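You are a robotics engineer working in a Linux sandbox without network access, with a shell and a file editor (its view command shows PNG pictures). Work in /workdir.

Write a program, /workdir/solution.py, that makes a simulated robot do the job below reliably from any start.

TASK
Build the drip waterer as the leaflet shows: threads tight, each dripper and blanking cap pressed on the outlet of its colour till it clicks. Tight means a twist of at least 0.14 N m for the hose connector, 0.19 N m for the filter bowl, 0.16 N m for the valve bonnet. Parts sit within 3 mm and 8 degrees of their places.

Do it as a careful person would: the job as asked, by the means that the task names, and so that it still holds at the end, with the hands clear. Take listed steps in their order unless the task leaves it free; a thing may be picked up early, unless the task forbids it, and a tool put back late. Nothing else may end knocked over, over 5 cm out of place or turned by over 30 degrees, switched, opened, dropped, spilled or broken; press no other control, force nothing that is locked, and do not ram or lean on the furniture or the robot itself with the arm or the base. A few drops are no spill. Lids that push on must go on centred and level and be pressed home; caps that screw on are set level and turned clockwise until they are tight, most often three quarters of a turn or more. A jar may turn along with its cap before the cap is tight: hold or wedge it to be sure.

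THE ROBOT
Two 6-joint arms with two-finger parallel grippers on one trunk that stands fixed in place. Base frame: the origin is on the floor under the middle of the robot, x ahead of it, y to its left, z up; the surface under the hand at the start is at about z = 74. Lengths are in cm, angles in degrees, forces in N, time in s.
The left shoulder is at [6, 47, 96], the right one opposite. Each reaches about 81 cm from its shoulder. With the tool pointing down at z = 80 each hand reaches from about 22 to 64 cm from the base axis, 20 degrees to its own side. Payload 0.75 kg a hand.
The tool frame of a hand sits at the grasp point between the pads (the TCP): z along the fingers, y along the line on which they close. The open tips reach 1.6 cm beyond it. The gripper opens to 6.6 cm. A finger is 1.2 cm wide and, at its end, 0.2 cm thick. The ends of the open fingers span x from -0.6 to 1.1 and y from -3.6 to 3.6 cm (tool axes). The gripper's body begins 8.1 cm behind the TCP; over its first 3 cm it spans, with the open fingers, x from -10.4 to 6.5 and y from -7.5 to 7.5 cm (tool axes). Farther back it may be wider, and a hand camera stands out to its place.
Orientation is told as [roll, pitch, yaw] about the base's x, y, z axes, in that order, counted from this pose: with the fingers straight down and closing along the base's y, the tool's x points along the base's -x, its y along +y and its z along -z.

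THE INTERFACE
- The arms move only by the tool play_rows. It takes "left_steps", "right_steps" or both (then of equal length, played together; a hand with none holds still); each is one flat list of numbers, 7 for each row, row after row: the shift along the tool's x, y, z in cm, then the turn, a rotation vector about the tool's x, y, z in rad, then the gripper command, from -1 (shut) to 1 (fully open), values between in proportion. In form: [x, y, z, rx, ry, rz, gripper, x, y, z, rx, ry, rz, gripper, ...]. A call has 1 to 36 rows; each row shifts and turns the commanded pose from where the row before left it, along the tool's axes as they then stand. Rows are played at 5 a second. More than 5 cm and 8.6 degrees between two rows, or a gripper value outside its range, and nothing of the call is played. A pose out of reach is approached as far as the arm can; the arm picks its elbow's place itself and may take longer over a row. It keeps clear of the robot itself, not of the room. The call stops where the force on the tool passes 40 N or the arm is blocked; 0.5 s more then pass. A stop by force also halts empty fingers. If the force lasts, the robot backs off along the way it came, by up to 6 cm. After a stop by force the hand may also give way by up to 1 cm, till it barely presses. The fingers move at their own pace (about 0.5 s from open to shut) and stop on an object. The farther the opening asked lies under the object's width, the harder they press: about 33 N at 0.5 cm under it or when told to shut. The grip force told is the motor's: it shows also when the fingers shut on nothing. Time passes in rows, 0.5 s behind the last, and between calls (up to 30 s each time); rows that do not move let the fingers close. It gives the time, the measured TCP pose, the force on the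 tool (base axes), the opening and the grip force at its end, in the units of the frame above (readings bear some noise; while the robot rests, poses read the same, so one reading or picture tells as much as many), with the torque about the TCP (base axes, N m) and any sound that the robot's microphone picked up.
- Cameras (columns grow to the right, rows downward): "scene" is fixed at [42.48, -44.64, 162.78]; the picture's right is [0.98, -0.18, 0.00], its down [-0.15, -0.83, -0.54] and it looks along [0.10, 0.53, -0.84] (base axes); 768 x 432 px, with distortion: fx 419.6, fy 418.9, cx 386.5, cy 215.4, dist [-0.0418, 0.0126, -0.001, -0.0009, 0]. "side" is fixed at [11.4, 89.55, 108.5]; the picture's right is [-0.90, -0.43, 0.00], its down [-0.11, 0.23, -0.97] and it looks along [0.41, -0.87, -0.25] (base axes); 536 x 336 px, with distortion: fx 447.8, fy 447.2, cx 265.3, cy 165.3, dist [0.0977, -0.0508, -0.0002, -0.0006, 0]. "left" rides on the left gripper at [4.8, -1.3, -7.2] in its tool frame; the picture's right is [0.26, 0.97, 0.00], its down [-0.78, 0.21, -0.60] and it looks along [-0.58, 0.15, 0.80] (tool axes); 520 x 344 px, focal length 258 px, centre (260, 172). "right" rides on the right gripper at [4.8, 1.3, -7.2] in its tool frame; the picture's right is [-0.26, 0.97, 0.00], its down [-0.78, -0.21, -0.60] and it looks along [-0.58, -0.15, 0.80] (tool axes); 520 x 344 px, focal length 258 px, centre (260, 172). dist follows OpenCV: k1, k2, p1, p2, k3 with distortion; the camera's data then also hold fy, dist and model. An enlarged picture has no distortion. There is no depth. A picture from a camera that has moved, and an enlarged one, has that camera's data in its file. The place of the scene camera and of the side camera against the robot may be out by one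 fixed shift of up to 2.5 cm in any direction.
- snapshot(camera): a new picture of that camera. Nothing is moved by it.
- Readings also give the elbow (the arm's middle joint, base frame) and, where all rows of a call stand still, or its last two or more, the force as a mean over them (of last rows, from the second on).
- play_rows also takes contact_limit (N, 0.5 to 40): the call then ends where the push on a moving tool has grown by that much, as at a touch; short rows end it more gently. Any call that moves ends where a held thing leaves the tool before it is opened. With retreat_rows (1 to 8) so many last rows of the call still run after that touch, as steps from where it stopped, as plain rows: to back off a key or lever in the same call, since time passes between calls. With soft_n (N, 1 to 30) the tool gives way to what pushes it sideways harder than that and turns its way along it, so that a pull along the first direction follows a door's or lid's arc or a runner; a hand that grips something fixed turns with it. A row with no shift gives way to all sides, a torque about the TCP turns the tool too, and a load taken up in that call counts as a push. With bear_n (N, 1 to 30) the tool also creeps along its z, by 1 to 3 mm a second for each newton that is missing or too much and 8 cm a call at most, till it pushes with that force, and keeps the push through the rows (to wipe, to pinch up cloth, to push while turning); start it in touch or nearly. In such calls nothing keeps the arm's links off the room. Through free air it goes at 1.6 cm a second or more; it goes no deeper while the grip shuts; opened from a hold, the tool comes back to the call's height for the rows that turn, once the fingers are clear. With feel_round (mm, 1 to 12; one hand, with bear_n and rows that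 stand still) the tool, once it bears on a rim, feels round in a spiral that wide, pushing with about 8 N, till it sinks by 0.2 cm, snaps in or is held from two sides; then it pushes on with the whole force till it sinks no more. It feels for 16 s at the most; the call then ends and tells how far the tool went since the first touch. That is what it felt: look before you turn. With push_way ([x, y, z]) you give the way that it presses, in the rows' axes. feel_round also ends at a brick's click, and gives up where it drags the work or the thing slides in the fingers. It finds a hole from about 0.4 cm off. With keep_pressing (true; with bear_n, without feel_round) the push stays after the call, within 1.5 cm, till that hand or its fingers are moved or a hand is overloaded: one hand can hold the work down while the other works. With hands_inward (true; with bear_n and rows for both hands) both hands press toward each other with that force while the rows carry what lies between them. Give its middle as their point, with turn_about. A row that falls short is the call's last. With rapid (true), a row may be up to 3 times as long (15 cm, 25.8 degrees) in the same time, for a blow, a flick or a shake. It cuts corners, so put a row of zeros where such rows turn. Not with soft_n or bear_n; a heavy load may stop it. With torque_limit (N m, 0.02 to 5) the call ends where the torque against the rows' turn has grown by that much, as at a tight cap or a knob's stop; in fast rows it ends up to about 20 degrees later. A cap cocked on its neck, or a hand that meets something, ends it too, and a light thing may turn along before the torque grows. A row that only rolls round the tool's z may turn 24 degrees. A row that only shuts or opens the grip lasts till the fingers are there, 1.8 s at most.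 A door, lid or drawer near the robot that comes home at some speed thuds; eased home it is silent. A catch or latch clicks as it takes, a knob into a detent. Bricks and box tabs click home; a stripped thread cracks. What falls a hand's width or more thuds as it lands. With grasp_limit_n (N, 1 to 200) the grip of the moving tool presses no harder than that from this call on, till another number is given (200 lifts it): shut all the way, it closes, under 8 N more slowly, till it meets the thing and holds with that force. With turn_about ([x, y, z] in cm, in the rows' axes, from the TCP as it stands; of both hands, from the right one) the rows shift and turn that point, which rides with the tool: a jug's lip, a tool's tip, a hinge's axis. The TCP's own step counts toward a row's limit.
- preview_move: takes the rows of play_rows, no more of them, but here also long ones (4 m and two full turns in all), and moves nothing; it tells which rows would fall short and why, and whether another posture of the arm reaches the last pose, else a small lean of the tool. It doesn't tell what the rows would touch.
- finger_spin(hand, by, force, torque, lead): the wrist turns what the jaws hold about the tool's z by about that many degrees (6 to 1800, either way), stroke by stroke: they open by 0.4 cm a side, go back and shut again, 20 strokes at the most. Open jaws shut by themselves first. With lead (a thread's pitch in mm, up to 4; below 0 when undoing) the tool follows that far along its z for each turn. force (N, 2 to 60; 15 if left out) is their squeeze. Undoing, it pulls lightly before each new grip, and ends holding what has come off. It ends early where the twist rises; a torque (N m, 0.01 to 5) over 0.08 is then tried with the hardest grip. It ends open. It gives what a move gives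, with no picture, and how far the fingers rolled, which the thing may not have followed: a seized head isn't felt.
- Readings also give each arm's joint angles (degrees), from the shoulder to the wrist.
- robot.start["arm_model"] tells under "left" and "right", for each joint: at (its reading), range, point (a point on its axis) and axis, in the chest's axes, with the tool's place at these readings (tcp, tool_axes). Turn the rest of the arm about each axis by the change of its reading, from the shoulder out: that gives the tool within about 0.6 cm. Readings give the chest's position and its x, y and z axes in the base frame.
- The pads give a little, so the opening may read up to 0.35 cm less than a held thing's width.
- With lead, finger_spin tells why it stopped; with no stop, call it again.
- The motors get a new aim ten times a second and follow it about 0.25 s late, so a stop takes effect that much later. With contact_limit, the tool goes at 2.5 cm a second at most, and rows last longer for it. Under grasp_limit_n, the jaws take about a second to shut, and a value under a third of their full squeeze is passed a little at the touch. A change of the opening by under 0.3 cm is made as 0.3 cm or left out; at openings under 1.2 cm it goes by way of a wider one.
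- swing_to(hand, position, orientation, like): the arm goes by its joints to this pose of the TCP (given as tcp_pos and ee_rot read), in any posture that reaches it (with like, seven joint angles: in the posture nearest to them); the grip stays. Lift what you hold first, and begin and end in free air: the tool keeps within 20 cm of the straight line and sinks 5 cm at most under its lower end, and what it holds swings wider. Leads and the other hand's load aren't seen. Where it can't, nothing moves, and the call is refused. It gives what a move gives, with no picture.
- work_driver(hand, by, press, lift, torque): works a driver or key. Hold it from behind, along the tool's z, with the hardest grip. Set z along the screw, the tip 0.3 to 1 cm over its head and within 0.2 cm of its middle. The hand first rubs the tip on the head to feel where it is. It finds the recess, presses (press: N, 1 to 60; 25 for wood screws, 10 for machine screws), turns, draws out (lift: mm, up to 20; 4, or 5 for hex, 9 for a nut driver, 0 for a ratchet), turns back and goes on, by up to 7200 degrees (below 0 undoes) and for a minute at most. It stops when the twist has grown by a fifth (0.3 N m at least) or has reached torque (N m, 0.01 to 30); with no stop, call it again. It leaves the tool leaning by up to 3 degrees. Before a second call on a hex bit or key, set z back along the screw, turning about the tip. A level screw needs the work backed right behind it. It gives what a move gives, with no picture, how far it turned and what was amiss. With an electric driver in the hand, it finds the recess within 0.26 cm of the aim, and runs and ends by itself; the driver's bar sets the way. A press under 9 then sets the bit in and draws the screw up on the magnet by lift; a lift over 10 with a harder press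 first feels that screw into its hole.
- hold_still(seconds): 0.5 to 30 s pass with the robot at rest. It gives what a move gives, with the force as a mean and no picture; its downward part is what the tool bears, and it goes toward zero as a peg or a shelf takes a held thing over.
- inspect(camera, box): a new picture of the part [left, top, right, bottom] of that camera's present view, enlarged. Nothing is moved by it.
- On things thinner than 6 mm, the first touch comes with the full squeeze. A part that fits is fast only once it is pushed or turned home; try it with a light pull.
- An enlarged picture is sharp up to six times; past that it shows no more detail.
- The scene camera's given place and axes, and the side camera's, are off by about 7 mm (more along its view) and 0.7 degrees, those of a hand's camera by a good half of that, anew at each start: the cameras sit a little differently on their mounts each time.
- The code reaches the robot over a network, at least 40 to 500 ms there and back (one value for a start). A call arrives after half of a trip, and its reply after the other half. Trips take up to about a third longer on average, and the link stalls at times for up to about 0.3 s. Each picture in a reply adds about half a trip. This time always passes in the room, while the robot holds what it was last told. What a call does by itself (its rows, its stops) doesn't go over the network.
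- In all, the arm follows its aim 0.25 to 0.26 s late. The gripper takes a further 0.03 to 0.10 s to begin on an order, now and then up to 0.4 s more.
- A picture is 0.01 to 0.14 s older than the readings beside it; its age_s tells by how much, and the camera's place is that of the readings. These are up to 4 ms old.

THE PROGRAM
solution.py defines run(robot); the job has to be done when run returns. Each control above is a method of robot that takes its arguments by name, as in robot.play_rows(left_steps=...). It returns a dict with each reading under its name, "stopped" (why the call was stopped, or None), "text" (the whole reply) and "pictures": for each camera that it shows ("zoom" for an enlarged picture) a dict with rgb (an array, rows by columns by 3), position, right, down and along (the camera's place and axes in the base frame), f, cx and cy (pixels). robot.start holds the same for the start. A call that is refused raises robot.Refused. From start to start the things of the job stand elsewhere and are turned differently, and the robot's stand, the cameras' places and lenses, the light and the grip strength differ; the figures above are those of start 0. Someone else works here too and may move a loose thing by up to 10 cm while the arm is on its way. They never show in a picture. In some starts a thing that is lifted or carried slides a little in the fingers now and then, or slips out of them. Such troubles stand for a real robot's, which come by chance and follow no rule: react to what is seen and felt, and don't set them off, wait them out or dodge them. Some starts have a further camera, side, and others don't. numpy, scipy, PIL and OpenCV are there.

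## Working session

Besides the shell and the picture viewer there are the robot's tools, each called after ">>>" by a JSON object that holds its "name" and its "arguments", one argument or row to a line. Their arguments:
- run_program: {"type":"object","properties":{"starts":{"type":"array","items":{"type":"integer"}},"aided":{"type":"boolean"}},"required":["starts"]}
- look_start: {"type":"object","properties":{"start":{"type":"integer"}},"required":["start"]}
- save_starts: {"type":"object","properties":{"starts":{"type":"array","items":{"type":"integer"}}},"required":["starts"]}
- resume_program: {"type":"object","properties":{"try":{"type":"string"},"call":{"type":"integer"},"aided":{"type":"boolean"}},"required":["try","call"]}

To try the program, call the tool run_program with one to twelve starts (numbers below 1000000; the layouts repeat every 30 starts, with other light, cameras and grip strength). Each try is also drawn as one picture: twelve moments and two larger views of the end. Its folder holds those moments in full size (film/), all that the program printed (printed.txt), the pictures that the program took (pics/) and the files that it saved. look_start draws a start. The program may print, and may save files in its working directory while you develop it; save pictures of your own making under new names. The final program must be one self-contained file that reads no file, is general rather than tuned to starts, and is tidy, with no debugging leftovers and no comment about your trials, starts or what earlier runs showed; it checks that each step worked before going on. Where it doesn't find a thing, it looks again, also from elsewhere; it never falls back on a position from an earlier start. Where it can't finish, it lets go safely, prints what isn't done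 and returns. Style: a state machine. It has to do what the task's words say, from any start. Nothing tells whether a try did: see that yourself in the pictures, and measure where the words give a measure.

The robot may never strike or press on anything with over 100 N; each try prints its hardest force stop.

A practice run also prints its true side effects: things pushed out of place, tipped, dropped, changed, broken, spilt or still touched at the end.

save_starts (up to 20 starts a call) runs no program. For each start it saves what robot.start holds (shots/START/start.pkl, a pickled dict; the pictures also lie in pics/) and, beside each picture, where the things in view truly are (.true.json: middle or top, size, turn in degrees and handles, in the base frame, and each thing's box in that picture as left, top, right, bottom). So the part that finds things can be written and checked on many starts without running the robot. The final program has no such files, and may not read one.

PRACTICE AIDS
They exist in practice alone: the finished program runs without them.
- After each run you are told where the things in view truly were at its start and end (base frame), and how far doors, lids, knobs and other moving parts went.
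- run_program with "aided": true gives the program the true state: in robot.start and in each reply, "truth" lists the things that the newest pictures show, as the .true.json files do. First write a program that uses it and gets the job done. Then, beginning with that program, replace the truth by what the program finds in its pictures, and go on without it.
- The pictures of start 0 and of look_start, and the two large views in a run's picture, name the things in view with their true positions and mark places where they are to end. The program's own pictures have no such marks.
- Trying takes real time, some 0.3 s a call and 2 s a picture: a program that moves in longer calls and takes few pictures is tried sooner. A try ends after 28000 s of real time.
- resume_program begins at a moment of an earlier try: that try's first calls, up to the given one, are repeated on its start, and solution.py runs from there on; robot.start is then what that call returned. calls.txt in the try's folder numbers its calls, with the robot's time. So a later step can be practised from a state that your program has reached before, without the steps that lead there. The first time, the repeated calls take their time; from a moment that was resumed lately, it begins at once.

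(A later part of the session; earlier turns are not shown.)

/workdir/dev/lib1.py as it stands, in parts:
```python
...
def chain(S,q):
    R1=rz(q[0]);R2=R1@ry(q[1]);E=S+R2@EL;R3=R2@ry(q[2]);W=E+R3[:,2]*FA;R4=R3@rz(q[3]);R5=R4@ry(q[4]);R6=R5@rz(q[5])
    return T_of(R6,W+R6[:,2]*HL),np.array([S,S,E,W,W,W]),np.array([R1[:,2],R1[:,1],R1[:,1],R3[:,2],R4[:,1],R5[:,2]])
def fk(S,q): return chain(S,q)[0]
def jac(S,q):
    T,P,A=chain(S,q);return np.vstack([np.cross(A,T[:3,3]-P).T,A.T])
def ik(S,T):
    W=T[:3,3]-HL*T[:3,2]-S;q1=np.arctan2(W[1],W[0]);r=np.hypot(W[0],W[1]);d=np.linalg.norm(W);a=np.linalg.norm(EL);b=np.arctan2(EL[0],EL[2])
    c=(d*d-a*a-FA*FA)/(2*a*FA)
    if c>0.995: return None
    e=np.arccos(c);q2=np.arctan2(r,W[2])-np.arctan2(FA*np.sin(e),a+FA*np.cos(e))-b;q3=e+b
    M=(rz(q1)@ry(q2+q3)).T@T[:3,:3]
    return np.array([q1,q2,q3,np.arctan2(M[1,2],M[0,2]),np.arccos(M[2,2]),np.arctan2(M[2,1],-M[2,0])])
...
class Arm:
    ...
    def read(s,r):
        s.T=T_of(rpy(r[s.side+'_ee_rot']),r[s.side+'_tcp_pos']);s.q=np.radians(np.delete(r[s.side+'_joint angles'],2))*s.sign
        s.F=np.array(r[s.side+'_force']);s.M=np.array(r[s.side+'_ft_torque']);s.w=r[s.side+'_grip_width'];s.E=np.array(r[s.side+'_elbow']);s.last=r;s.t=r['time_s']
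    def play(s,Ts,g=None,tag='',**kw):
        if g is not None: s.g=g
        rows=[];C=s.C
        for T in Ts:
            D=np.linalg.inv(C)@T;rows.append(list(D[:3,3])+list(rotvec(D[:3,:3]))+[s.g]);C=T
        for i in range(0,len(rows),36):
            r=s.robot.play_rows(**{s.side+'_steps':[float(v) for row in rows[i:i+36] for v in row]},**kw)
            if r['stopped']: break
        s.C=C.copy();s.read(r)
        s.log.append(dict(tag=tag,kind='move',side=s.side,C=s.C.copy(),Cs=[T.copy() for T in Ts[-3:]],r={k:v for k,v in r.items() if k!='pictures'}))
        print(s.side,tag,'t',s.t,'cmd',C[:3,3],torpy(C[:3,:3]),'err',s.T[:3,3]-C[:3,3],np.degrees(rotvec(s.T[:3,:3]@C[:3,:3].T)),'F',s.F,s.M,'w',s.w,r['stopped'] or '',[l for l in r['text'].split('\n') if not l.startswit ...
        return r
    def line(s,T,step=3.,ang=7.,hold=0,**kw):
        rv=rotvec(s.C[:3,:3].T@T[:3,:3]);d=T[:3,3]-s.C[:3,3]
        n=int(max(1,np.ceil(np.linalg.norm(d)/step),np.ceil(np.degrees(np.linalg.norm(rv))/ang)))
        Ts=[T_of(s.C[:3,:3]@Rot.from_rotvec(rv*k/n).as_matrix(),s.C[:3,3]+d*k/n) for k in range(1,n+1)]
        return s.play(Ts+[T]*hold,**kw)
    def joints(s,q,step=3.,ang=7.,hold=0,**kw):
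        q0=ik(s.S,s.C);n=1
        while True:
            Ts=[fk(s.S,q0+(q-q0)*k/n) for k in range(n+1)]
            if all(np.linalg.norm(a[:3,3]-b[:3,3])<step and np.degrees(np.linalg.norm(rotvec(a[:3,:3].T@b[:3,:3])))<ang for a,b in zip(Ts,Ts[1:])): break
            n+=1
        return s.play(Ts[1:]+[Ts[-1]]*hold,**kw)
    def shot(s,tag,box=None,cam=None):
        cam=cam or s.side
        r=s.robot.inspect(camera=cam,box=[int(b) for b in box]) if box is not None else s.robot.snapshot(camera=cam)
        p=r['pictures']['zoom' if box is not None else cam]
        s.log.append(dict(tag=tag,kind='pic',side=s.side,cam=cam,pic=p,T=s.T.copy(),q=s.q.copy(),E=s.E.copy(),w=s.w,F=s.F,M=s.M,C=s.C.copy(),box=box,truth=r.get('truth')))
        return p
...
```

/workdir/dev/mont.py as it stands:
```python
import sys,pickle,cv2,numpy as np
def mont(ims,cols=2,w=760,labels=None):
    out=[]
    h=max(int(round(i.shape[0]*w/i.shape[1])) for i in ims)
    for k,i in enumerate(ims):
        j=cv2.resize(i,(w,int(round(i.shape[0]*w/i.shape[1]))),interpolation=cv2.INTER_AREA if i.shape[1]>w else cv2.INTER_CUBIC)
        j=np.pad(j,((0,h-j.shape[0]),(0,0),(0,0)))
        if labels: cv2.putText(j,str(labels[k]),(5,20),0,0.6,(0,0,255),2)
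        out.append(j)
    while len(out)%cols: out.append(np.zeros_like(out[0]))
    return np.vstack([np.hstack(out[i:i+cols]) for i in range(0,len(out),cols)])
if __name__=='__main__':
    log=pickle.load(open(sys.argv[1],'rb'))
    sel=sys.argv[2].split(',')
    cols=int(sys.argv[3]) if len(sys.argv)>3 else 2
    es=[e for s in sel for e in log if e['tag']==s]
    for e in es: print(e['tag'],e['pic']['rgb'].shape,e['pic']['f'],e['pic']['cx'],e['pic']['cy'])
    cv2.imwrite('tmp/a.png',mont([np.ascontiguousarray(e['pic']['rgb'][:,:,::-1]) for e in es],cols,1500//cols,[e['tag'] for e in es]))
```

View /workdir/tmp/a.png

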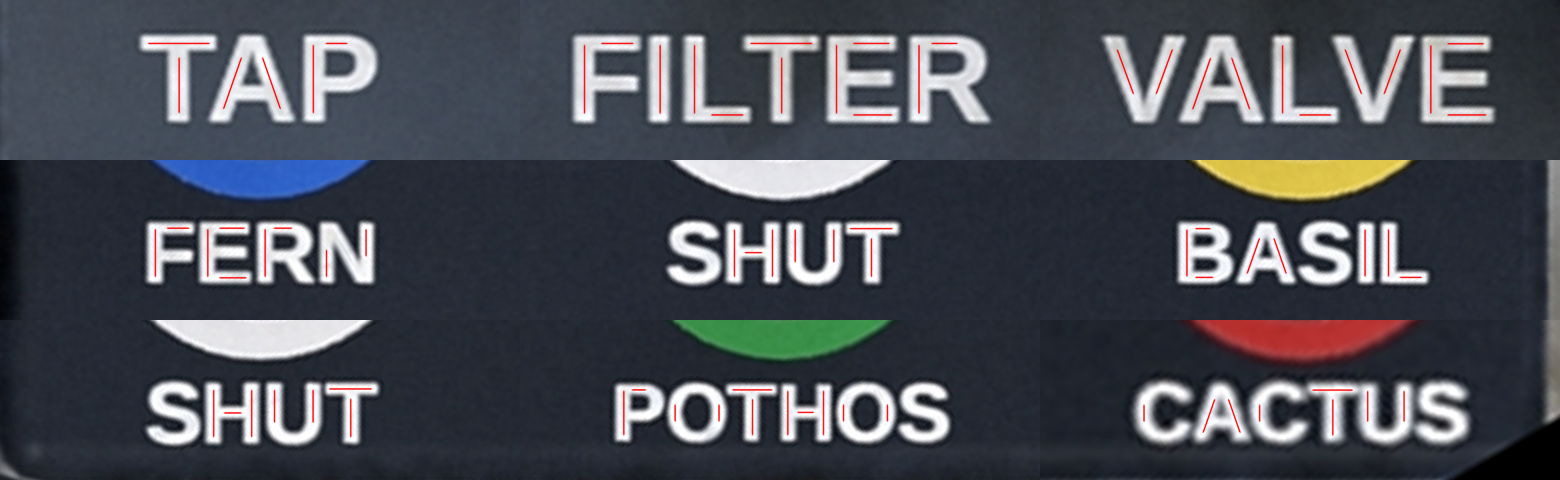

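```bash
cd /workdir; mkdir -p src; cat > src/a_geometry.py <<'E'
"""Builds the drip waterer of the leaflet with a two-armed robot.

Lengths are in cm, angles in rad and forces in N.  Poses are 4 x 4 matrices.
"""
import cv2
import numpy as np
from scipy.optimize import least_squares
from scipy.spatial.transform import Rotation

DEG = np.pi / 180
TABLE = 74.0
UP = np.array([0.0, 0.0, 1.0])
TOOL_DOWN = np.diag([-1.0, 1.0, -1.0])


# ---------------------------------------------------------------- geometry

def rot_x(a):
    c, s = np.cos(a), np.sin(a)
    return np.array([[1, 0, 0], [0, c, -s], [0, s, c]])


def rot_y(a):
    c, s = np.cos(a), np.sin(a)
    return np.array([[c, 0, s], [0, 1, 0], [-s, 0, c]])


def rot_z(a):
    c, s = np.cos(a), np.sin(a)
    return np.array([[c, -s, 0], [s, c, 0], [0, 0, 1]])


def turn(vector):
    return Rotation.from_rotvec(vector).as_matrix()


def turn_vector(matrix):
    return Rotation.from_matrix(matrix).as_rotvec()


def frame(rotation=None, position=(0, 0, 0)):
    pose = np.eye(4)
    if rotation is not None:
        pose[:3, :3] = rotation
    pose[:3, 3] = position
    return pose


def inverse(pose):
    return frame(pose[:3, :3].T, -pose[:3, :3].T @ pose[:3, 3])


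def apply(pose, points):
    return np.asarray(points, float) @ pose[:3, :3].T + pose[:3, 3]


def step_pose(step):
    """The pose made of a shift step[:3] and a turn step[3:]."""
    return frame(turn(step[3:]), step[:3])


def pose_step(pose):
    return np.concatenate([pose[:3, 3], turn_vector(pose[:3, :3])])


def shifted(pose, shift):
    return frame(pose[:3, :3], pose[:3, 3] + shift)


def norm(vector):
    return float(np.linalg.norm(vector))


def unit(vectors):
    vectors = np.asarray(vectors, float)
    return vectors / np.maximum(np.linalg.norm(vectors, axis=-1, keepdims=True), 1e-9)


def wrap(angle):
    return (angle + np.pi) % (2 * np.pi) - np.pi


def heading(vector):
    return float(np.arctan2(vector[1], vector[0]))


def angle_between(a, b):
    return float(np.arccos(np.clip(unit(a) @ unit(b), -1, 1)))


def turn_onto(a, b):
    """The smallest turn that takes direction a to direction b."""
    return turn(unit(np.cross(a, b)) * angle_between(a, b))


def circle(count):
    a = (np.arange(count) + 0.5) * 2 * np.pi / count
    return np.stack([np.cos(a), np.sin(a), 0 * a], -1)


def on_table(x, y, yaw=0.0):
    return frame(rot_z(yaw), (x, y, TABLE))


E
cat > src/c_picture.py <<'E'
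# ---------------------------------------------------------------- pictures

class Picture:
    """A picture with its pinhole model; points are given in the camera's frame."""

    def __init__(self, data):
        self.f, self.centre = float(data["f"]), np.array([data["cx"], data["cy"]]) - 0.5
        self.rgb = np.ascontiguousarray(data["rgb"], np.uint8)
        if "dist" in data:
            seen = np.array([[self.f, 0, self.centre[0]], [0, data.get("fy", self.f), self.centre[1]], [0, 0, 1]])
            ideal = seen.copy()
            ideal[1, 1] = self.f
            self.rgb = cv2.undistort(self.rgb, seen, np.array(data["dist"], float), None, ideal)
        u, _, v = np.linalg.svd(np.array([data["right"], data["down"], data["along"]], float).T)
        self.pose = frame(u @ v, data["position"])
        self.size = np.array(self.rgb.shape[1::-1])
        self.colour = cv2.GaussianBlur(self.rgb.astype(np.float32), (0, 0), 0.6)
        self.value = self.colour.max(axis=2)
        self.hidden = np.zeros(self.value.shape, np.uint8)

    def project(self, points):
        return self.centre + self.f * points[..., :2] / np.maximum(points[..., 2:], 0.5)

    def rays(self, pixels):
        flat = (np.asarray(pixels, float) - self.centre) / self.f
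        return np.concatenate([flat, np.ones_like(flat[..., :1])], -1)

    def hide(self, points, margin):
        """Marks the convex hull of the points as covered."""
        hull = cv2.convexHull(np.round(self.project(points)).astype(np.int32))
        cv2.fillConvexPoly(self.hidden, hull, 1)
        cv2.polylines(self.hidden, [hull], True, 1, max(1, int(round(2 * margin * self.f))))

    def shows(self, pixels, border=2):
        inside = np.all((pixels >= border) & (pixels <= self.size - 1 - border), axis=-1)
        spot = np.clip(np.round(pixels), 0, self.size - 1).astype(int)
        return inside & (self.hidden[spot[..., 1], spot[..., 0]] == 0)


def sample(image, pixels):
    """Image values at a 2-d array of pixel positions."""
    return cv2.remap(image, np.ascontiguousarray(pixels, np.float32), None, cv2.INTER_LINEAR,
                     borderMode=cv2.BORDER_REPLICATE)


def peak(scores, offsets):
    """Place and height of the maximum of each row, and whether it lies inside the row."""
    rows = np.arange(len(scores))
    best = scores.argmax(axis=1)
    mid = np.clip(best, 1, scores.shape[1] - 2)
    a, b, c = scores[rows, mid - 1], scores[rows, mid], scores[rows, mid + 1]
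    fraction = np.clip(0.5 * (a - c) / np.minimum(a - 2 * b + c, -1e-9), -1, 1)
    return offsets[mid] + fraction * (offsets[1] - offsets[0]), b, best == mid


def normal_rows(picture, points, normals):
    """How the pixels move along their normals with a shift and a turn about the camera."""
    x, y, z = points.T
    by_shift = picture.f / z[:, None] * np.stack(
        [normals[:, 0], normals[:, 1], -(normals[:, 0] * x + normals[:, 1] * y) / z], -1)
    return np.hstack([by_shift, np.cross(points, by_shift)])


def image_normals(picture, points, tangents):
    along = unit(picture.project(points + 0.01 * tangents) - picture.project(points))
    return np.stack([along[:, 1], -along[:, 0]], -1)


def hits_cylinder(points, eye, centre, radius, top):
    """Whether an upright cylinder stands between each point and the eye above it."""
    way = eye - points
    last = np.clip((top - points[:, 2]) / np.maximum(way[:, 2], 1e-6), 0, 1)
    start = points[:, :2] - centre
    t = np.clip(-(start * way[:, :2]).sum(1) / np.maximum((way[:, :2] ** 2).sum(1), 1e-9), 0, last)
    return (last > 0) & (np.linalg.norm(start + t[:, None] * way[:, :2], axis=1) < radius)


def hits_box(points, eye, low, high):
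    way = eye - points
    way = np.where(np.abs(way) < 1e-9, 1e-9, way)
    a, b = (low - points) / way, (high - points) / way
    enter, leave = np.minimum(a, b).max(axis=1), np.maximum(a, b).min(axis=1)
    return (enter < leave) & (leave > 0) & (enter < 1)


E
cat > src/d_manifold.py <<'E'
# ---------------------------------------------------------------- the manifold
# Its frame: origin under the middle of the plate, x from the tap to the outlets, z up.

PLATE = np.array([17.5, 6.25, 1.5])
BLOCK = np.array([[2.4, -5.6, 0.0], [16.8, 5.6, 5.5]])
SHOULDER_Z, NECK_Z, POST_Z = 5.5, 6.65, 6.7
PORTS = {"tap": (-14.8, 1.7, 1.0), "filter": (-8.0, 2.6, 1.87), "valve": (-1.2, 1.85, 1.28)}
OUTLETS = [(x, y) for y in (2.6, -2.6) for x in (5.0, 9.6, 14.2)]
RING_RADIUS, RING_WIDTH = 1.495, 0.43

# Printed words (middle x, middle y, z, letter height), and the straight strokes of their letters.
WORDS = [("TAP", -14.8, -4.686, 1.52, 0.849), ("FILTER", -8.0, -4.686, 1.52, 0.849),
         ("VALVE", -1.2, -4.686, 1.52, 0.849), ("FERN", 5.0, 0.353, 5.53, 0.587),
         ("SHUT", 9.6, 0.353, 5.53, 0.587), ("BASIL", 14.2, 0.353, 5.53, 0.584),
         ("SHUT", 5.0, -4.847, 5.53, 0.587), ("POTHOS", 9.6, -4.847, 5.53, 0.55),
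         ("CACTUS", 14.2, -4.847, 5.53, 0.55)]
STEM = (0.2, 0.1, 0.2, 0.9)
LETTERS = {
    "A": (1.050, [(0.19, 0.15, 0.40, 0.75), (0.86, 0.15, 0.65, 0.75)]),
    "B": (1.050, [STEM, (0.35, 0.08, 0.65, 0.08), (0.35, 0.92, 0.6, 0.92)]),
    "C": (1.050, [(0.165, 0.35, 0.165, 0.65)]),
    "E": (0.969, [STEM, (0.4, 0.08, 0.85, 0.08), (0.4, 0.92, 0.82, 0.92)]),
    "F": (0.888, [STEM, (0.4, 0.92, 0.77, 0.92)]),
    "H": (1.050, [STEM, (0.85, 0.1, 0.85, 0.9), (0.38, 0.51, 0.67, 0.51)]),
    "I": (0.404, [STEM]),
    "L": (0.888, [STEM, (0.4, 0.08, 0.77, 0.08)]),
    "N": (1.050, [(0.19, 0.1, 0.19, 0.55), (0.86, 0.45, 0.86, 0.9)]),
    "O": (1.131, [(0.165, 0.35, 0.165, 0.65), (0.965, 0.35, 0.965, 0.65)]),
    "P": (0.969, [STEM, (0.35, 0.92, 0.6, 0.92)]),
    "R": (1.050, [STEM, (0.35, 0.92, 0.65, 0.92)]),
    "S": (0.969, []),
    "T": (0.888, [(0.444, 0.1, 0.444, 0.75), (0.08, 0.92, 0.8, 0.92)]),
    "U": (1.050, [(0.19, 0.35, 0.19, 0.9), (0.85, 0.35, 0.85, 0.9)]),
    "V": (0.969, [(0.16, 0.85, 0.35, 0.33), (0.81, 0.85, 0.62, 0.33)]),
}
KERNED = ("TA", "LT", "VA", "LV")


def printed_lines():
    """Points, tangents and widths of the bright lines printed on the manifold."""
    points, tangents, widths = [], [], []
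    for word, x, y, z, height in WORDS:
        pen, strokes = 0.0, []
        for i, letter in enumerate(word):
            advance, shape = LETTERS[letter]
            strokes += [np.add(stroke, (pen, 0, pen, 0)) for stroke in shape]
            pen += advance - (0.108 if word[i:i + 2] in KERNED else 0)
        for stroke in strokes:
            a, b = (np.append((end - (pen / 2, 0.5)) * height + (x, y), z) for end in (stroke[:2], stroke[2:]))
            count = int(np.ceil(norm(b - a) / 0.22))
            for t in (np.arange(count) + 0.5) / count:
                points.append(a + t * (b - a))
                tangents.append(unit(b - a))
                widths.append(0.2 * height)
    for x, y in OUTLETS:
        for way in circle(28):
            points.append(way * RING_RADIUS + (x, y, 5.53))
            tangents.append(np.cross(UP, way))
            widths.append(RING_WIDTH)
    return np.array(points), np.array(tangents), np.array(widths)


def plate_border():
    """Points on the plate's border at table height, with their outward directions."""
    points, outward = [], []
    for axis in (0, 1):
        for sign in (-1, 1):
            for t in np.arange(0.6 - PLATE[1 - axis], PLATE[1 - axis] - 0.5, 0.7):
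                point, way = np.zeros(3), np.zeros(3)
                point[axis], point[1 - axis], way[axis] = sign * PLATE[axis], t, sign
                points.append(point)
                outward.append(way)
    return np.array(points), np.array(outward)


LINE_POINTS, LINE_TANGENTS, LINE_WIDTHS = printed_lines()
BORDER_POINTS, BORDER_OUTWARD = plate_border()
BODY_CYLINDERS = ([((x, 0), radius, SHOULDER_Z) for x, radius, _ in PORTS.values()]
                  + [((x, 0), radius, NECK_Z) for x, _, radius in PORTS.values()]
                  + [(outlet, 0.5, POST_Z) for outlet in OUTLETS])


def unblocked(points, eye, mounted):
    """Which points the eye sees past the manifold's body and the (centre, radius, top) cylinders on it."""
    blocked = hits_box(points, eye, BLOCK[0], BLOCK[1]) | hits_box(points, eye, (-15, -1.3, 0), (3, 1.3, 4.8))
    for centre, radius, top in BODY_CYLINDERS + list(mounted):
        blocked |= hits_cylinder(points, eye, centre, radius + 0.15, top)
    return ~blocked


def plate_outline(eye, mounted):
    """The visible outline of the plate: its lower edge on the sides that face the eye, else its upper edge."""
    sight = unit(eye - BORDER_POINTS)
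    facing = (sight * BORDER_OUTWARD).sum(1)
    side_on = np.sqrt(facing ** 2 + sight[:, 2] ** 2)
    bevel = 0.2
    points = BORDER_POINTS - bevel * BORDER_OUTWARD + np.where(facing > 0, bevel, PLATE[2] - bevel)[:, None] * UP
    points = points + bevel * (sight[:, 2:] * BORDER_OUTWARD - facing[:, None] * UP) / side_on[:, None]
    keep = unblocked(points, eye, mounted) & unblocked(points + 0.5 * BORDER_OUTWARD, eye, mounted)
    return points[keep], BORDER_OUTWARD[keep]


def search_manifold(picture, guess, covariance, mounted):
    """Coarse manifold poses in the camera's frame: an annealed random search about the guess."""
    eye = inverse(guess)[:3, 3]
    bright = LINE_POINTS[unblocked(LINE_POINTS, eye, mounted)][::2]
    border, outward = plate_outline(eye, mounted)
    points = apply(guess, np.vstack([bright, border - 0.45 * outward, border + 0.45 * outward]))
    cuts = np.cumsum([len(bright), len(border)])
    scale = picture.f / norm(eye)
    size = int(0.9 * scale) | 1
    ground = cv2.morphologyEx(picture.value, cv2.MORPH_OPEN, np.ones((size, size), np.uint8))
    level = 0.5 * np.percentile(picture.value[picture.hidden == 0], 90)
    dark = np.clip((level - ground) / (0.3 * level) + 0.5, 0, 1).astype(np.float32)
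    lines = (np.clip((picture.value - ground) / (0.8 * level) - 0.2, 0, 1) * dark).astype(np.float32)
    shown = (picture.hidden == 0).astype(np.float32)
    random = np.random.default_rng(0)
    root = np.linalg.cholesky(covariance)
    draws = random.normal(size=(2500, 6)) * 1.2
    draws[0] = 0
    for stage, blur in enumerate((0.7, 0.6, 0.5, 0.4, 0.3, 0.25, 0.2, 0.15, 0.12, 0.1)):
        maps = [np.pad(cv2.GaussianBlur(m * shown, (0, 0), blur * scale), 1) for m in (lines, dark - 0.5)]
        steps = draws @ root.T
        moved = np.einsum("kij,nj->kni", Rotation.from_rotvec(steps[:, 3:]).as_matrix(), points) + steps[:, None, :3]
        on_lines, inside, outside = np.split(picture.project(moved) + 1, cuts, axis=1)
        scores = 3 * sample(maps[0], on_lines).sum(1) - 0.5 * (draws ** 2).sum(1)
        if len(border):
            scores += sample(maps[1], inside).sum(1) - sample(maps[1], outside).sum(1)
        elite = draws[np.argsort(-scores)[:40]]
        spread = np.cov(elite.T) * 0.4 + np.eye(6) * (0.1 * blur) ** 2
        draws = np.vstack([elite, np.repeat(elite, 15, 0) + random.multivariate_normal(np.zeros(6), spread, 600)])
    return step_pose(root @ elite[0]) @ guess


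def manifold_marks(picture, pose, mounted, reach):
    """Finds the printed lines and the plate's outline within reach (cm) of where the pose puts them.

    Gives the model points, the image normals, the pixels found, their weights, which of them are
    printed lines, and the number of line points that should have shown."""
    eye = inverse(pose)[:3, 3]
    free = unblocked(LINE_POINTS, eye, mounted)
    border, outward = plate_outline(eye, mounted)
    model = np.vstack([LINE_POINTS[free], border])
    across = np.vstack([np.cross(LINE_TANGENTS[free], UP), outward]) @ pose[:3, :3].T
    widths = np.concatenate([LINE_WIDTHS[free], np.full(len(border), 0.2)])
    is_line = np.arange(len(model)) < free.sum()
    points = apply(pose, model)
    pixels = picture.project(points)
    normals = image_normals(picture, points, np.cross(pose[:3, 2], across))
    per_cm = ((picture.project(points + 0.01 * across) - pixels) * normals).sum(1) * 100
    normals, per_cm = normals * np.sign(per_cm)[:, None], np.abs(per_cm)
    flank = np.maximum(widths * per_cm, 1.6)
    keep = (picture.shows(pixels + normals * flank[:, None]) & picture.shows(pixels - normals * flank[:, None])
            & (points[:, 2] > 3) & (widths * per_cm > 0.9))
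    model, pixels, normals, per_cm, flank, is_line = (a[keep] for a in (model, pixels, normals, per_cm, flank, is_line))
    if not len(model):
        return model, normals, pixels, per_cm, is_line, 0
    offsets = np.linspace(-1, 1, 21)
    span = np.maximum(reach * per_cm, 1.5)

    def profile(shift):
        distance = offsets * span[:, None] + (shift * flank)[:, None]
        return sample(picture.value, pixels[:, None] + distance[..., None] * normals[:, None])

    left, right = profile(-1), profile(1)
    middle = (profile(-0.4) + profile(0) + profile(0.4)) / 3
    scores = np.where(is_line[:, None], middle - (left + right) / 2, (profile(0.5) - profile(-0.5)))
    place, height, inner = peak(scores, offsets)
    best = np.arange(len(model)), scores.argmax(axis=1)
    clear = np.where(is_line, (middle - np.maximum(left, right))[best] > 0.3 * height, left[best] < 0.6 * right[best])
    good = inner & clear & (height > 12)
    weights = np.where(is_line, 1.0, 0.3) / (0.3 + 0.012 * per_cm) ** 2
    found = pixels + (place * span)[:, None] * normals
    return model[good], normals[good], found[good], weights[good], is_line[good], int(is_line.sum())


def fit_manifold(pictures, guess, covariance, mounted=(), start=None):
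    """The manifold's pose in the camera's frame, its information matrix and the share of lines found."""
    pose = guess if start is None else start
    prior = np.linalg.inv(covariance)
    information, matched, expected = np.zeros((6, 6)), 0, 0
    for reach in (0.35, 0.25, 0.15, 0.1, 0.1):
        marks = [manifold_marks(picture, pose, mounted, reach) for picture in pictures]
        for _ in range(3):
            information, pull, matched = np.zeros((6, 6)), np.zeros(6), 0
            for picture, (model, normals, found, weights, is_line, _) in zip(pictures, marks):
                points = apply(pose, model)
                miss = ((found - picture.project(points)) * normals).sum(1)
                rows = normal_rows(picture, points, normals)
                tolerance = 0.25 * reach * picture.f / points[:, 2] + 0.15
                robust = weights / (1 + (miss / tolerance) ** 2) ** 2
                information += rows.T @ (rows * robust[:, None])
                pull += rows.T @ (miss * robust)
                matched += int((is_line & (np.abs(miss) < 1.5 * tolerance)).sum())
            pull -= prior @ pose_step(pose @ inverse(guess))
            pose = step_pose(np.linalg.solve(information + prior, pull)) @ pose
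        expected = sum(mark[5] for mark in marks)
    return pose, information, matched, expected


E
cat > dev/load.py <<'E'
import glob,pickle,sys,time
import numpy as np
np.set_printoptions(precision=2,suppress=True,linewidth=200)
for _f in sorted(glob.glob('/workdir/src/*.py')): exec(compile(open(_f).read(),_f,'exec'))
sys.path.insert(0,'/workdir/dev')
from mont import mont
def manT(truth):
    m=[t for t in truth if t['name']=='drip manifold'][0]
    return on_table(m['centre'][0],m['centre'][1],m['yaw']*DEG)
def dots(im,px,col,k=1,r=1):
    for p in np.reshape(px,(-1,2)):
        if np.all(np.abs(p)<5000): cv2.circle(im,tuple(np.int32(np.round(((p+.5)*k-.5)*8))),int(r*8),col,-1,cv2.LINE_AA,3)
def bgr(p,k=1,g=1):
    im=cv2.resize(p.rgb[:,:,::-1],None,fx=k,fy=k,interpolation=cv2.INTER_CUBIC)
    return np.ascontiguousarray((255*(im/255.)**g).astype(np.uint8))
E
cat > tmp/t6.py <<'E'
exec(open('dev/load.py').read())
def hide(p,Tct,w):
    for s in (-1,1):
        H=[(x,s*(w/2+y),z) for x,y,z in [(.4,0,1.6),(-.4,0,1.6),(.4,.25,1.6),(1.6,0,-2.5),(1.6,2.6,-2.5),(-1,0,-4),(-1,4,-4),(1.5,0,-5.5),(1.5,4,-5.5)]]
        p.hide(apply(Tct,H),.02)
out={};ims=[];lab=[]
for s in (28,25,2,16):
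    log=pickle.load(open(f'runs/006_start{s}/log.pkl','rb'));out[s]=[]
    M=manT([e for e in log if e['kind']=='pic'][10]['truth'])
    for e in log:
        if e['kind']!='pic' or 'g' in e['tag'][4:].replace('ght','')[:2]: continue
        p=Picture(e['pic']);hide(p,inverse(p.pose)@e['T'],e['w'])
        G=inverse(p.pose)@M;cov=np.diag([1.,1,1,.05,.05,.05])**2
        t=time.time();S=search_manifold(p,G,cov,[]);t1=time.time();T,info,m,n=fit_manifold([p],G,cov,[],S)
        Tt=M@inverse(T)@inverse(p.pose)@e['T']
        d=pose_step(inverse(e['T'])@Tt);sd=np.sqrt(np.diag(np.linalg.inv(info+1e-9*np.eye(6))))
        out[s].append(dict(e=e,T=T,info=info,m=m,n=n,M=M))
        if s==28: print(e['tag'],m,n,Tt[:3,3]-e['T'][:3,3],turn_vector(Tt[:3,:3]@e['T'][:3,:3].T)/DEG,sd[:3],sd[3:]/DEG,'%.2f %.2f'%(t1-t,time.time()-t1))
        if m<.6*n or len(ims)<2:
            im=bgr(p);im[p.hidden>0,0]=120;dots(im,p.project(apply(T,LINE_POINTS)),(0,0,255));dots(im,p.project(apply(T,plate_outline(inverse(T)[:3,3],[])[0])),(0,255,0));ims.append(im);lab.append(f"{s} {e['tag']} {m}/{n}")
print(len(ims),lab)
cv2.imwrite('tmp/a.png',mont(ims[:9],3,500,lab))
for s in out:
    for o in out[s]: o['e']={k:v for k,v in o['e'].items() if k!='pic'}|dict(cam=Picture(o['e']['pic']).pose)
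pickle.dump(out,open('tmp/cal.pkl','wb'))
E
rm -f tmp/a.png; python3 tmp/t6.py | awk 'NR<=14 || (NR>26 && NR<=36) || NR>52'
```

```text
left0 160 226 [-0.28 -0.03  0.22] [-2.13 -0.1  -5.19] [0.11 0.11 0.05] [0.19 0.17 0.07] 0.24 0.02
left1 91 135 [-0.07  0.26  0.14] [-3.74  0.09 -5.03] [0.1  0.12 0.04] [0.23 0.17 0.06] 0.21 0.01
left2 186 230 [-0.21 -0.16  0.27] [-1.85  0.66 -4.63] [0.03 0.05 0.02] [0.13 0.07 0.07] 0.21 0.02
left3 197 244 [-0.37  0.04  0.38] [-0.89 -1.27 -3.55] [0.06 0.07 0.03] [0.13 0.1  0.06] 0.19 0.02
left4 189 249 [-0.37  0.06  0.25] [-2.81 -0.22 -4.84] [0.09 0.07 0.03] [0.14 0.18 0.09] 0.20 0.02
left5 164 233 [-0.16  0.04  0.17] [-2.81 -0.65 -5.07] [0.17 0.15 0.05] [0.2  0.22 0.11] 0.20 0.02
left6 212 284 [-0.35 -0.01  0.25] [-2.13 -0.06 -5.09] [0.05 0.07 0.03] [0.14 0.1  0.05] 0.20 0.02
left7 205 250 [-0.23 -0.16  0.26] [-1.91  0.39 -4.64] [0.02 0.05 0.02] [0.14 0.05 0.05] 0.20 0.02
left8 189 236 [-0.2   0.07  0.24] [-3.32  0.31 -4.42] [0.04 0.05 0.02] [0.17 0.09 0.04] 0.19 0.02
left9 89 138 [-0.19 -0.12  0.27] [-2.26 -0.22 -4.82] [0.16 0.16 0.05] [0.26 0.25 0.1 ] 0.21 0.01
left10 157 238 [-0.24 -0.06  0.23] [-2.11 -0.18 -4.97] [0.08 0.11 0.05] [0.21 0.12 0.06] 0.21 0.02
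left11 140 173 [-0.2  -0.02  0.25] [-2.64 -0.36 -4.68] [0.11 0.1  0.03] [0.19 0.19 0.09] 0.21 0.02
left12 207 266 [-0.37 -0.01  0.26] [-2.13  0.04 -5.18] [0.09 0.1  0.04] [0.17 0.14 0.05] 0.21 0.02
left13 177 228 [-0.3  -0.04  0.21] [-2.56 -0.33 -4.82] [0.11 0.11 0.03] [0.17 0.16 0.06] 0.22 0.02
right0 187 241 [-0.94  0.3   0.13] [ 0.34 -1.68 -0.64] [0.08 0.06 0.03] [0.11 0.15 0.1 ] 0.26 0.02
right1 203 246 [-1.18  0.27  0.01] [ 0.76 -1.41 -0.12] [0.04 0.04 0.02] [0.08 0.09 0.07] 0.24 0.02
right2 177 235 [-1.08  0.4   0.07] [ 0.82 -1.74 -0.53] [0.09 0.09 0.04] [0.15 0.13 0.11] 0.29 0.02
right3 187 250 [-1.26  1.11  0.14] [ 1.08 -1.13  0.35] [0.05 0.05 0.03] [0.1  0.1  0.04] 0.23 0.02
right4 173 205 [-0.64 -0.41 -0.03] [-0.04 -1.41 -0.9 ] [0.07 0.11 0.04] [0.19 0.1  0.12] 0.26 0.02
right5 148 178 [-1.01 -0.1  -0.12] [-0.06 -1.36 -0.63] [0.07 0.07 0.04] [0.11 0.12 0.11] 0.25 0.02
right6 227 284 [-0.99  0.22  0.06] [ 0.41 -1.68 -0.49] [0.04 0.04 0.02] [0.1  0.09 0.08] 0.25 0.02
right7 214 254 [-0.08 -0.32  0.26] [ 0.51 -1.37 -0.27] [0.06 0.07 0.03] [0.18 0.14 0.08] 0.24 0.02
right8 209 273 [-0.83  0.09  0.13] [ 0.07 -1.78 -1.07] [0.08 0.09 0.03] [0.16 0.13 0.1 ] 0.26 0.02
right9 166 213 [-1.26  0.88  0.1 ] [ 1.11 -1.25  0.16] [0.06 0.06 0.03] [0.11 0.11 0.07] 0.24 0.02
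2 ['28 left0 160/226', '28 left1 91/135']
```

View /workdir/tmp/a.png

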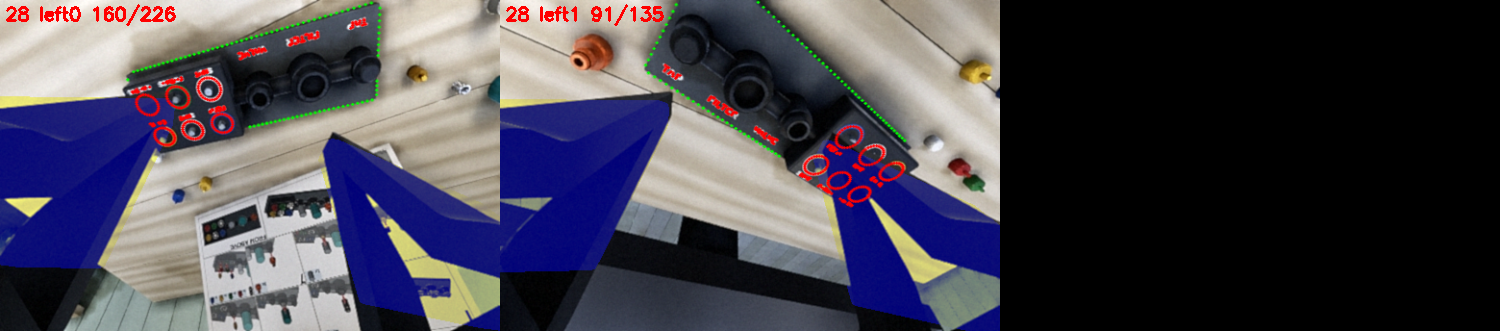

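```bash
cd /workdir; cat > tmp/t7.py <<'E'
exec(open('dev/load.py').read())
import lib1
from lib1 import fk,chain,jac,ik
out=pickle.load(open('tmp/cal.pkl','rb'))
def qfit(e,S):
    def res(q):
        T,P,A=chain(S,q)
        return np.concatenate([(q-e['q'])/DEG/.03,(T[:3,3]-e['T'][:3,3])/.004,turn_vector(T[:3,:3]@e['T'][:3,:3].T)/DEG/.03,(P[2]-e['E'])/.004])
    r=least_squares(res,e['q']);return r.x,r.fun
def grav(S,q):
    T,P,A=chain(S,q)
    ms=[(1,(P[1]+P[2])/2,.8),(2,(P[2]+P[3])/2,.7),(5,T[:3,3]-12*T[:3,2]-1.0*T[:3,0],1.0)]
    return np.array([sum(A[j]@np.cross(c-P[j],-9.81*m*UP) for k,c,m in ms if k>=j) for j in range(6)])/100
for s in out:
  for side in ('left','right'):
    O=[o for o in out[s] if o['e']['side']==side];S=np.array([6,47. if side=='left' else -47.,96])
    for o in O:
        e=o['e'];o['q'],f=qfit(e,S);o['g']=grav(S,o['q']);o['tau']=jac(S,o['q']).T@np.concatenate([e['F']/100,e['M']]);o['dq']=(ik(S,e['C'])-o['q'])
        o['L']=np.linalg.cholesky(np.linalg.inv(np.linalg.inv(o['info'])+np.diag([.02]*3+[.0005]*3)**2)).T
    mount=inverse(O[0]['e']['T'])@O[0]['e']['cam']
    for name,use in (('off',()),('grav',('g',)),('grav+tau',('g','tau'))):
        def res(x,raw=False):
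            M=O[0]['M']@frame(rot_z(x[12]),(x[13],x[14],0));r=[]
            for o in O:
                q=o['q']+x[:6]
                for k,u in enumerate(use): q=q+x[15+6*k:21+6*k]*o[u]
                Tt=fk(S,q);C=Tt@mount@step_pose(x[6:12]);d=pose_step(o['T']@inverse(inverse(C)@M))
                if raw:
                    Tm=M@inverse(o['T'])@inverse(mount@step_pose(x[6:12]));r.append(np.concatenate([Tm[:3,3]-Tt[:3,3],turn_vector(Tm[:3,:3]@Tt[:3,:3].T)/DEG]))
                else: r.append(o['L']@d)
            if raw: return np.array(r)
            return np.concatenate(r+[x[:6]/.1,x[6:9]/.4,x[9:12]/.007,x[12:15]/[.005,.04,.04],x[15:]/.05])
        r=least_squares(res,np.zeros(15+6*len(use)));x=r.x
        print(s,side,name,'chi %.2f'%np.sqrt(np.mean(r.fun**2)),'rms',res(x,True).std(0),*(('off',x[:6]/DEG,'cam',x[6:9],x[9:12]/DEG,x[15:]/DEG) if name!='grav' else ()))
pickle.dump(out,open('tmp/cal2.pkl','wb'))
import matplotlib;matplotlib.use('Agg');import matplotlib.pyplot as plt
f,ax=plt.subplots(2,6,figsize=(16,6))
for s in out:
  for side in ('left','right'):
    O=[o for o in out[s] if o['e']['side']==side]
    for j in range(6):
        ax[0,j].plot([o['dq'][j]/DEG for o in O],[o['tau'][j] for o in O],'.');ax[1,j].plot([o['g'][j] for o in O],[o['dq'][j]/DEG for o in O],'.')
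plt.tight_layout();plt.savefig('tmp/a.png',dpi=90)
E
rm -f tmp/a.png; python3 tmp/t7.py
```

```text
28 left off chi 1.20 rms [0.05 0.05 0.03 0.09 0.11 0.04] off [ 0.54 -0.2   0.07 -2.21 -1.18  4.95] cam [-0.09 -0.13 -0.16] [-0.52  0.49  0.4 ] []
28 left grav chi 1.11 rms [0.06 0.05 0.03 0.11 0.12 0.04]
28 left grav+tau chi 1.05 rms [0.06 0.05 0.03 0.11 0.12 0.04] off [ 0.55 -0.87  0.86 -2.22 -1.22  4.99] cam [-0.09 -0.19 -0.07] [-0.54  0.51  0.42] [ 0.    0.04 -0.1   0.48  0.01  0.74  0.02  0.01 -0.    0.03  0.01  0.09]
28 right off chi 0.88 rms [0.04 0.03 0.02 0.07 0.1  0.06] off [ 0.79 -0.21  0.39 -1.32 -1.3   1.25] cam [ 0.35 -0.49 -0.54] [-0.28  0.02 -0.01] []
28 right grav chi 0.78 rms [0.04 0.03 0.02 0.06 0.1  0.04]
28 right grav+tau chi 0.74 rms [0.04 0.03 0.02 0.06 0.1  0.04] off [ 0.78 -0.59  0.26 -1.32 -1.27  1.19] cam [ 0.35 -0.52 -0.48] [-0.32  0.03 -0.01] [ 0.    0.02  0.08  0.58 -0.04 -0.58 -0.01  0.01 -0.02  0.02  0.03  0.09]
25 left off chi 1.91 rms [0.06 0.07 0.04 0.1  0.2  0.05] off [-0.47 -0.23  0.57 -0.66 -3.52  2.23] cam [ 0.27  0.27 -0.34] [-0.16 -0.03 -0.04] []
25 left grav chi 1.68 rms [0.06 0.08 0.03 0.13 0.12 0.06]
25 left grav+tau chi 1.59 rms [0.06 0.08 0.03 0.14 0.12 0.07] off [-0.35 -1.05  1.77 -0.82 -3.69  2.32] cam [ 0.21  0.26 -0.32] [-0.14  0.08  0.05] [ 0.    0.05 -0.13  0.35 -0.4   3.45 -0.02  0.03 -0.01 -0.04  0.03 -0.73]
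25 right off chi 0.78 rms [0.03 0.04 0.03 0.09 0.08 0.05] off [-0.64 -0.21  0.3   2.06 -0.16 -0.02] cam [ 0.15 -0.24 -0.31] [ 0.13 -0.06 -0.06] []
25 right grav chi 0.74 rms [0.03 0.04 0.03 0.09 0.08 0.04]
25 right grav+tau chi 0.72 rms [0.03 0.04 0.03 0.09 0.08 0.04] off [-0.65 -0.38  0.49  2.06 -0.2  -0.05] cam [ 0.15 -0.26 -0.27] [ 0.12 -0.06 -0.06] [ 0.    0.01 -0.02  0.32  0.16  0.12  0.01  0.   -0.    0.04  0.01 -0.08]
2 left off chi 1.43 rms [0.05 0.05 0.03 0.08 0.13 0.07] off [-1.3  -0.04  0.12  1.79 -2.02  0.79] cam [ 0.29 -0.71  0.36] [-0.38  0.28  0.18] []
2 left grav chi 1.25 rms [0.05 0.06 0.02 0.11 0.12 0.06]
2 left grav+tau chi 1.16 rms [0.05 0.06 0.02 0.12 0.13 0.07] off [-1.31 -0.94  1.41  1.77 -2.03  0.75] cam [ 0.29 -0.78  0.48] [-0.44  0.29  0.19] [ 0.    0.05 -0.18  0.9  -0.16 -1.78  0.    0.   -0.   -0.13  0.01 -0.98]
2 right off chi 1.20 rms [0.04 0.05 0.04 0.09 0.13 0.07] off [-0.89 -0.39  0.25  3.08 -0.32 -0.39] cam [-0.59 -0.26 -0.87] [0.22 0.06 0.1 ] []
2 right grav chi 1.08 rms [0.04 0.06 0.04 0.11 0.13 0.06]
2 right grav+tau chi 1.00 rms [0.04 0.06 0.04 0.11 0.12 0.06] off [-0.89 -0.97  0.7   3.06 -0.3  -0.42] cam [-0.6  -0.34 -0.76] [0.14 0.08 0.12] [-0.    0.02 -0.01  0.68 -0.09 -1.78 -0.01 -0.   -0.   -0.09  0.02 -0.29]
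16 left off chi 1.10 rms [0.04 0.03 0.02 0.09 0.1  0.07] off [ 0.77 -0.47  0.86 -2.7  -1.78 -0.39] cam [ 0.26 -0.06 -0.67] [-0.35  0.09  0.03] []
16 left grav chi 0.97 rms [0.04 0.04 0.02 0.09 0.1  0.06]
16 left grav+tau chi 0.87 rms [0.04 0.04 0.02 0.09 0.1  0.06] off [ 0.8  -1.33  1.46 -2.69 -1.9  -0.31] cam [ 0.25 -0.13 -0.56] [-0.35  0.09  0.04] [ 0.    0.05 -0.02  0.2   0.36 -1.44  0.01 -0.02  0.01 -0.21 -0.01 -0.91]
16 right off chi 1.51 rms [0.04 0.04 0.04 0.09 0.11 0.08] off [-0.86 -0.09  0.19  3.55 -1.64 -1.16] cam [ 0.05 -0.59 -0.37] [-0.52  0.01 -0.01] []
16 right grav chi 1.29 rms [0.05 0.05 0.05 0.11 0.11 0.06]
16 right grav+tau chi 1.20 rms [0.05 0.06 0.05 0.12 0.12 0.06] off [-0.88 -0.87 -0.01  3.57 -1.8  -1.26] cam [ 0.05 -0.7  -0.26] [-0.64  0.03  0.01] [-0.    0.04  0.17  0.81  0.43 -1.73 -0.02  0.   -0.02  0.05  0.05  0.64]Traceback (most recent call last):
  File "/workdir/tmp/t7.py", line 36, in <module>
    import matplotlib;matplotlib.use('Agg');import matplotlib.pyplot as plt
    ^^^^^^^^^^^^^^^^^
ModuleNotFoundError: No module named 'matplotlib'
```

```bash
cd /workdir; cat >> dev/load.py <<'E'
def plot(series,w=500,h=330,title=''):
    im=np.full((h,w,3),255,np.uint8);A=np.vstack([np.c_[x,y] for x,y in series]);lo,hi=A.min(0),A.max(0);lo,hi=lo-.05*(hi-lo)-1e-9,hi+.05*(hi-lo)+1e-9
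    P=lambda a:np.c_[(a[:,0]-lo[0])/(hi[0]-lo[0])*w,(hi[1]-a[:,1])/(hi[1]-lo[1])*h]
    o=P(np.zeros((1,2)))[0].clip(-9,5000).astype(int);cv2.line(im,(o[0],0),(o[0],h),(200,200,200));cv2.line(im,(0,o[1]),(w,o[1]),(200,200,200))
    cols=[(255,0,0),(0,160,0),(0,0,255),(200,0,200),(0,160,200),(200,160,0),(0,0,0),(120,120,120)]
    for k,(x,y) in enumerate(series): dots(im,P(np.c_[x,y]),cols[k%8],r=2)
    cv2.putText(im,f'{title} x[{lo[0]:.2f},{hi[0]:.2f}] y[{lo[1]:.2f},{hi[1]:.2f}]',(3,14),0,.45,(0,0,0));cv2.rectangle(im,(0,0),(w-1,h-1),(0,0,0));return im
E
cat > tmp/t8.py <<'E'
exec(open('dev/load.py').read())
out=pickle.load(open('tmp/cal2.pkl','rb'))
G=[[o for o in out[s] if o['e']['side']==side] for s in out for side in ('left','right')]
ims=[plot([([o['dq'][j]/DEG for o in O],[o['tau'][j] for o in O]) for O in G],title=f'j{j} dq/tau') for j in range(6)]
ims+=[plot([([o['g'][j] for o in O],[o['dq'][j]/DEG for o in O]) for O in G],title=f'j{j} g/dq') for j in (1,2,4)]
cv2.imwrite('tmp/a.png',mont(ims,3,500))
E
python3 tmp/t8.py
```

```text
(no output)
```

View /workdir/tmp/a.png

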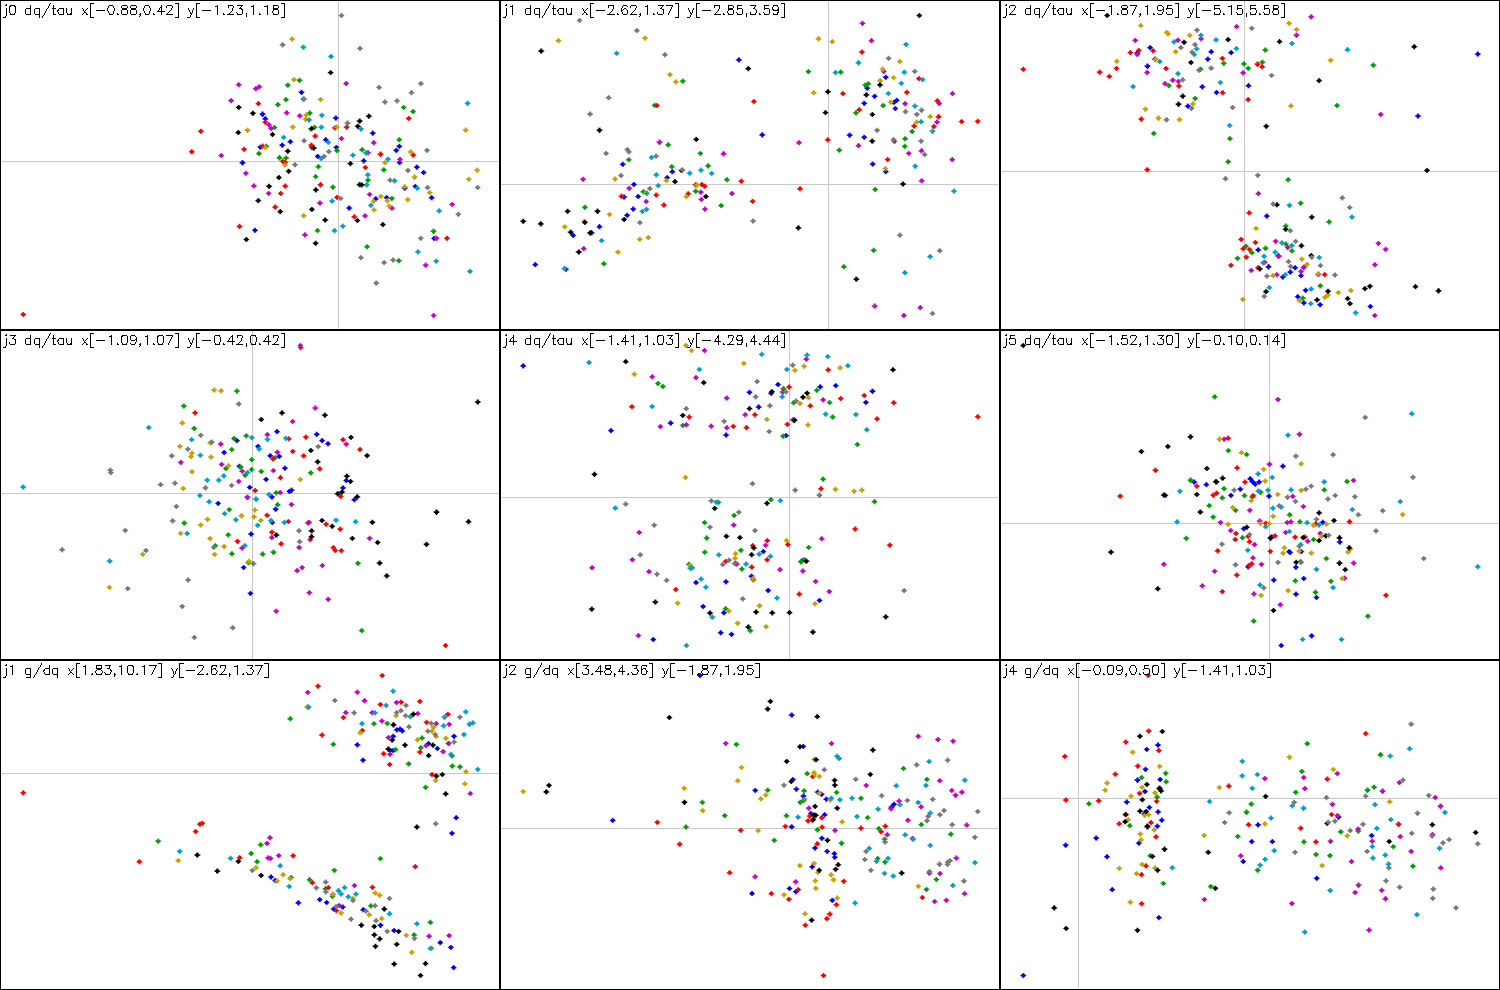

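```bash
cd /workdir; sed -i "s/^        print(s.side,tag/        if VERBOSE: print(s.side,tag/; s/^R0=/VERBOSE=False\nR0=/" dev/lib1.py; cat dev/lib1.py > solution.py; cat >> solution.py <<'E'
def run(robot):
    log=[];rng=np.random.default_rng(1)
    L=Arm(robot,'left',log); Rr=Arm(robot,'right',log)
    Rr.line(pose([25,-35,110],0))
    c=robot.start['pictures']['side']
    for k,(sp,g) in enumerate(((0,1),(90,1),(90,-0.4),(0,-0.4))):
        X=np.array([38,42,86.]);d=X-c['position'];az=np.degrees(np.arctan2(d[1],d[0]))
        L.joints(ik(L.S,pose(X,az+sp,0,0)),g=g,hold=3)
        d=X+[0,0,4]-c['position'];u=c['cx']+c['f']*(d@c['right'])/(d@c['along']);v=c['cy']+c['f']*(d@c['down'])/(d@c['along'])
        L.shot(f'f{k}',[u-100,v-63,u+100,min(v+63,336)],'side')
    q0=ik(L.S,pose([50,25,88],-20));L.joints(q0,hold=3,g=1)
    for k in range(3): L.play([L.C]*5,tag='hold')
    q=q0.copy()
    for k in range(70):
        s=np.array([1 if (k+ph)%per<per/2 else -1 for per,ph in ((20,5),(36,9),(28,21),(24,6),(22,15),(18,4))])
        q=q+s*np.radians([.1,.25,.2,.15,.15,.15]);L.play([fk(L.S,q)]*2,tag='tri')
    for k in range(3): L.play([L.C]*5,tag='hold')
    for k in range(12):
        q=q0+np.radians(rng.normal(size=6)*2)
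        A=np.radians([.6,2.2,1.2,1,1,1]);n=10
        L.play([fk(L.S,q+A*(1-i/n)*(-1)**i) for i in range(n)]+[fk(L.S,q)]*2,tag='dith')
    pickle.dump(log,open('log.pkl','wb'))
E
```

```text
(no output)
```

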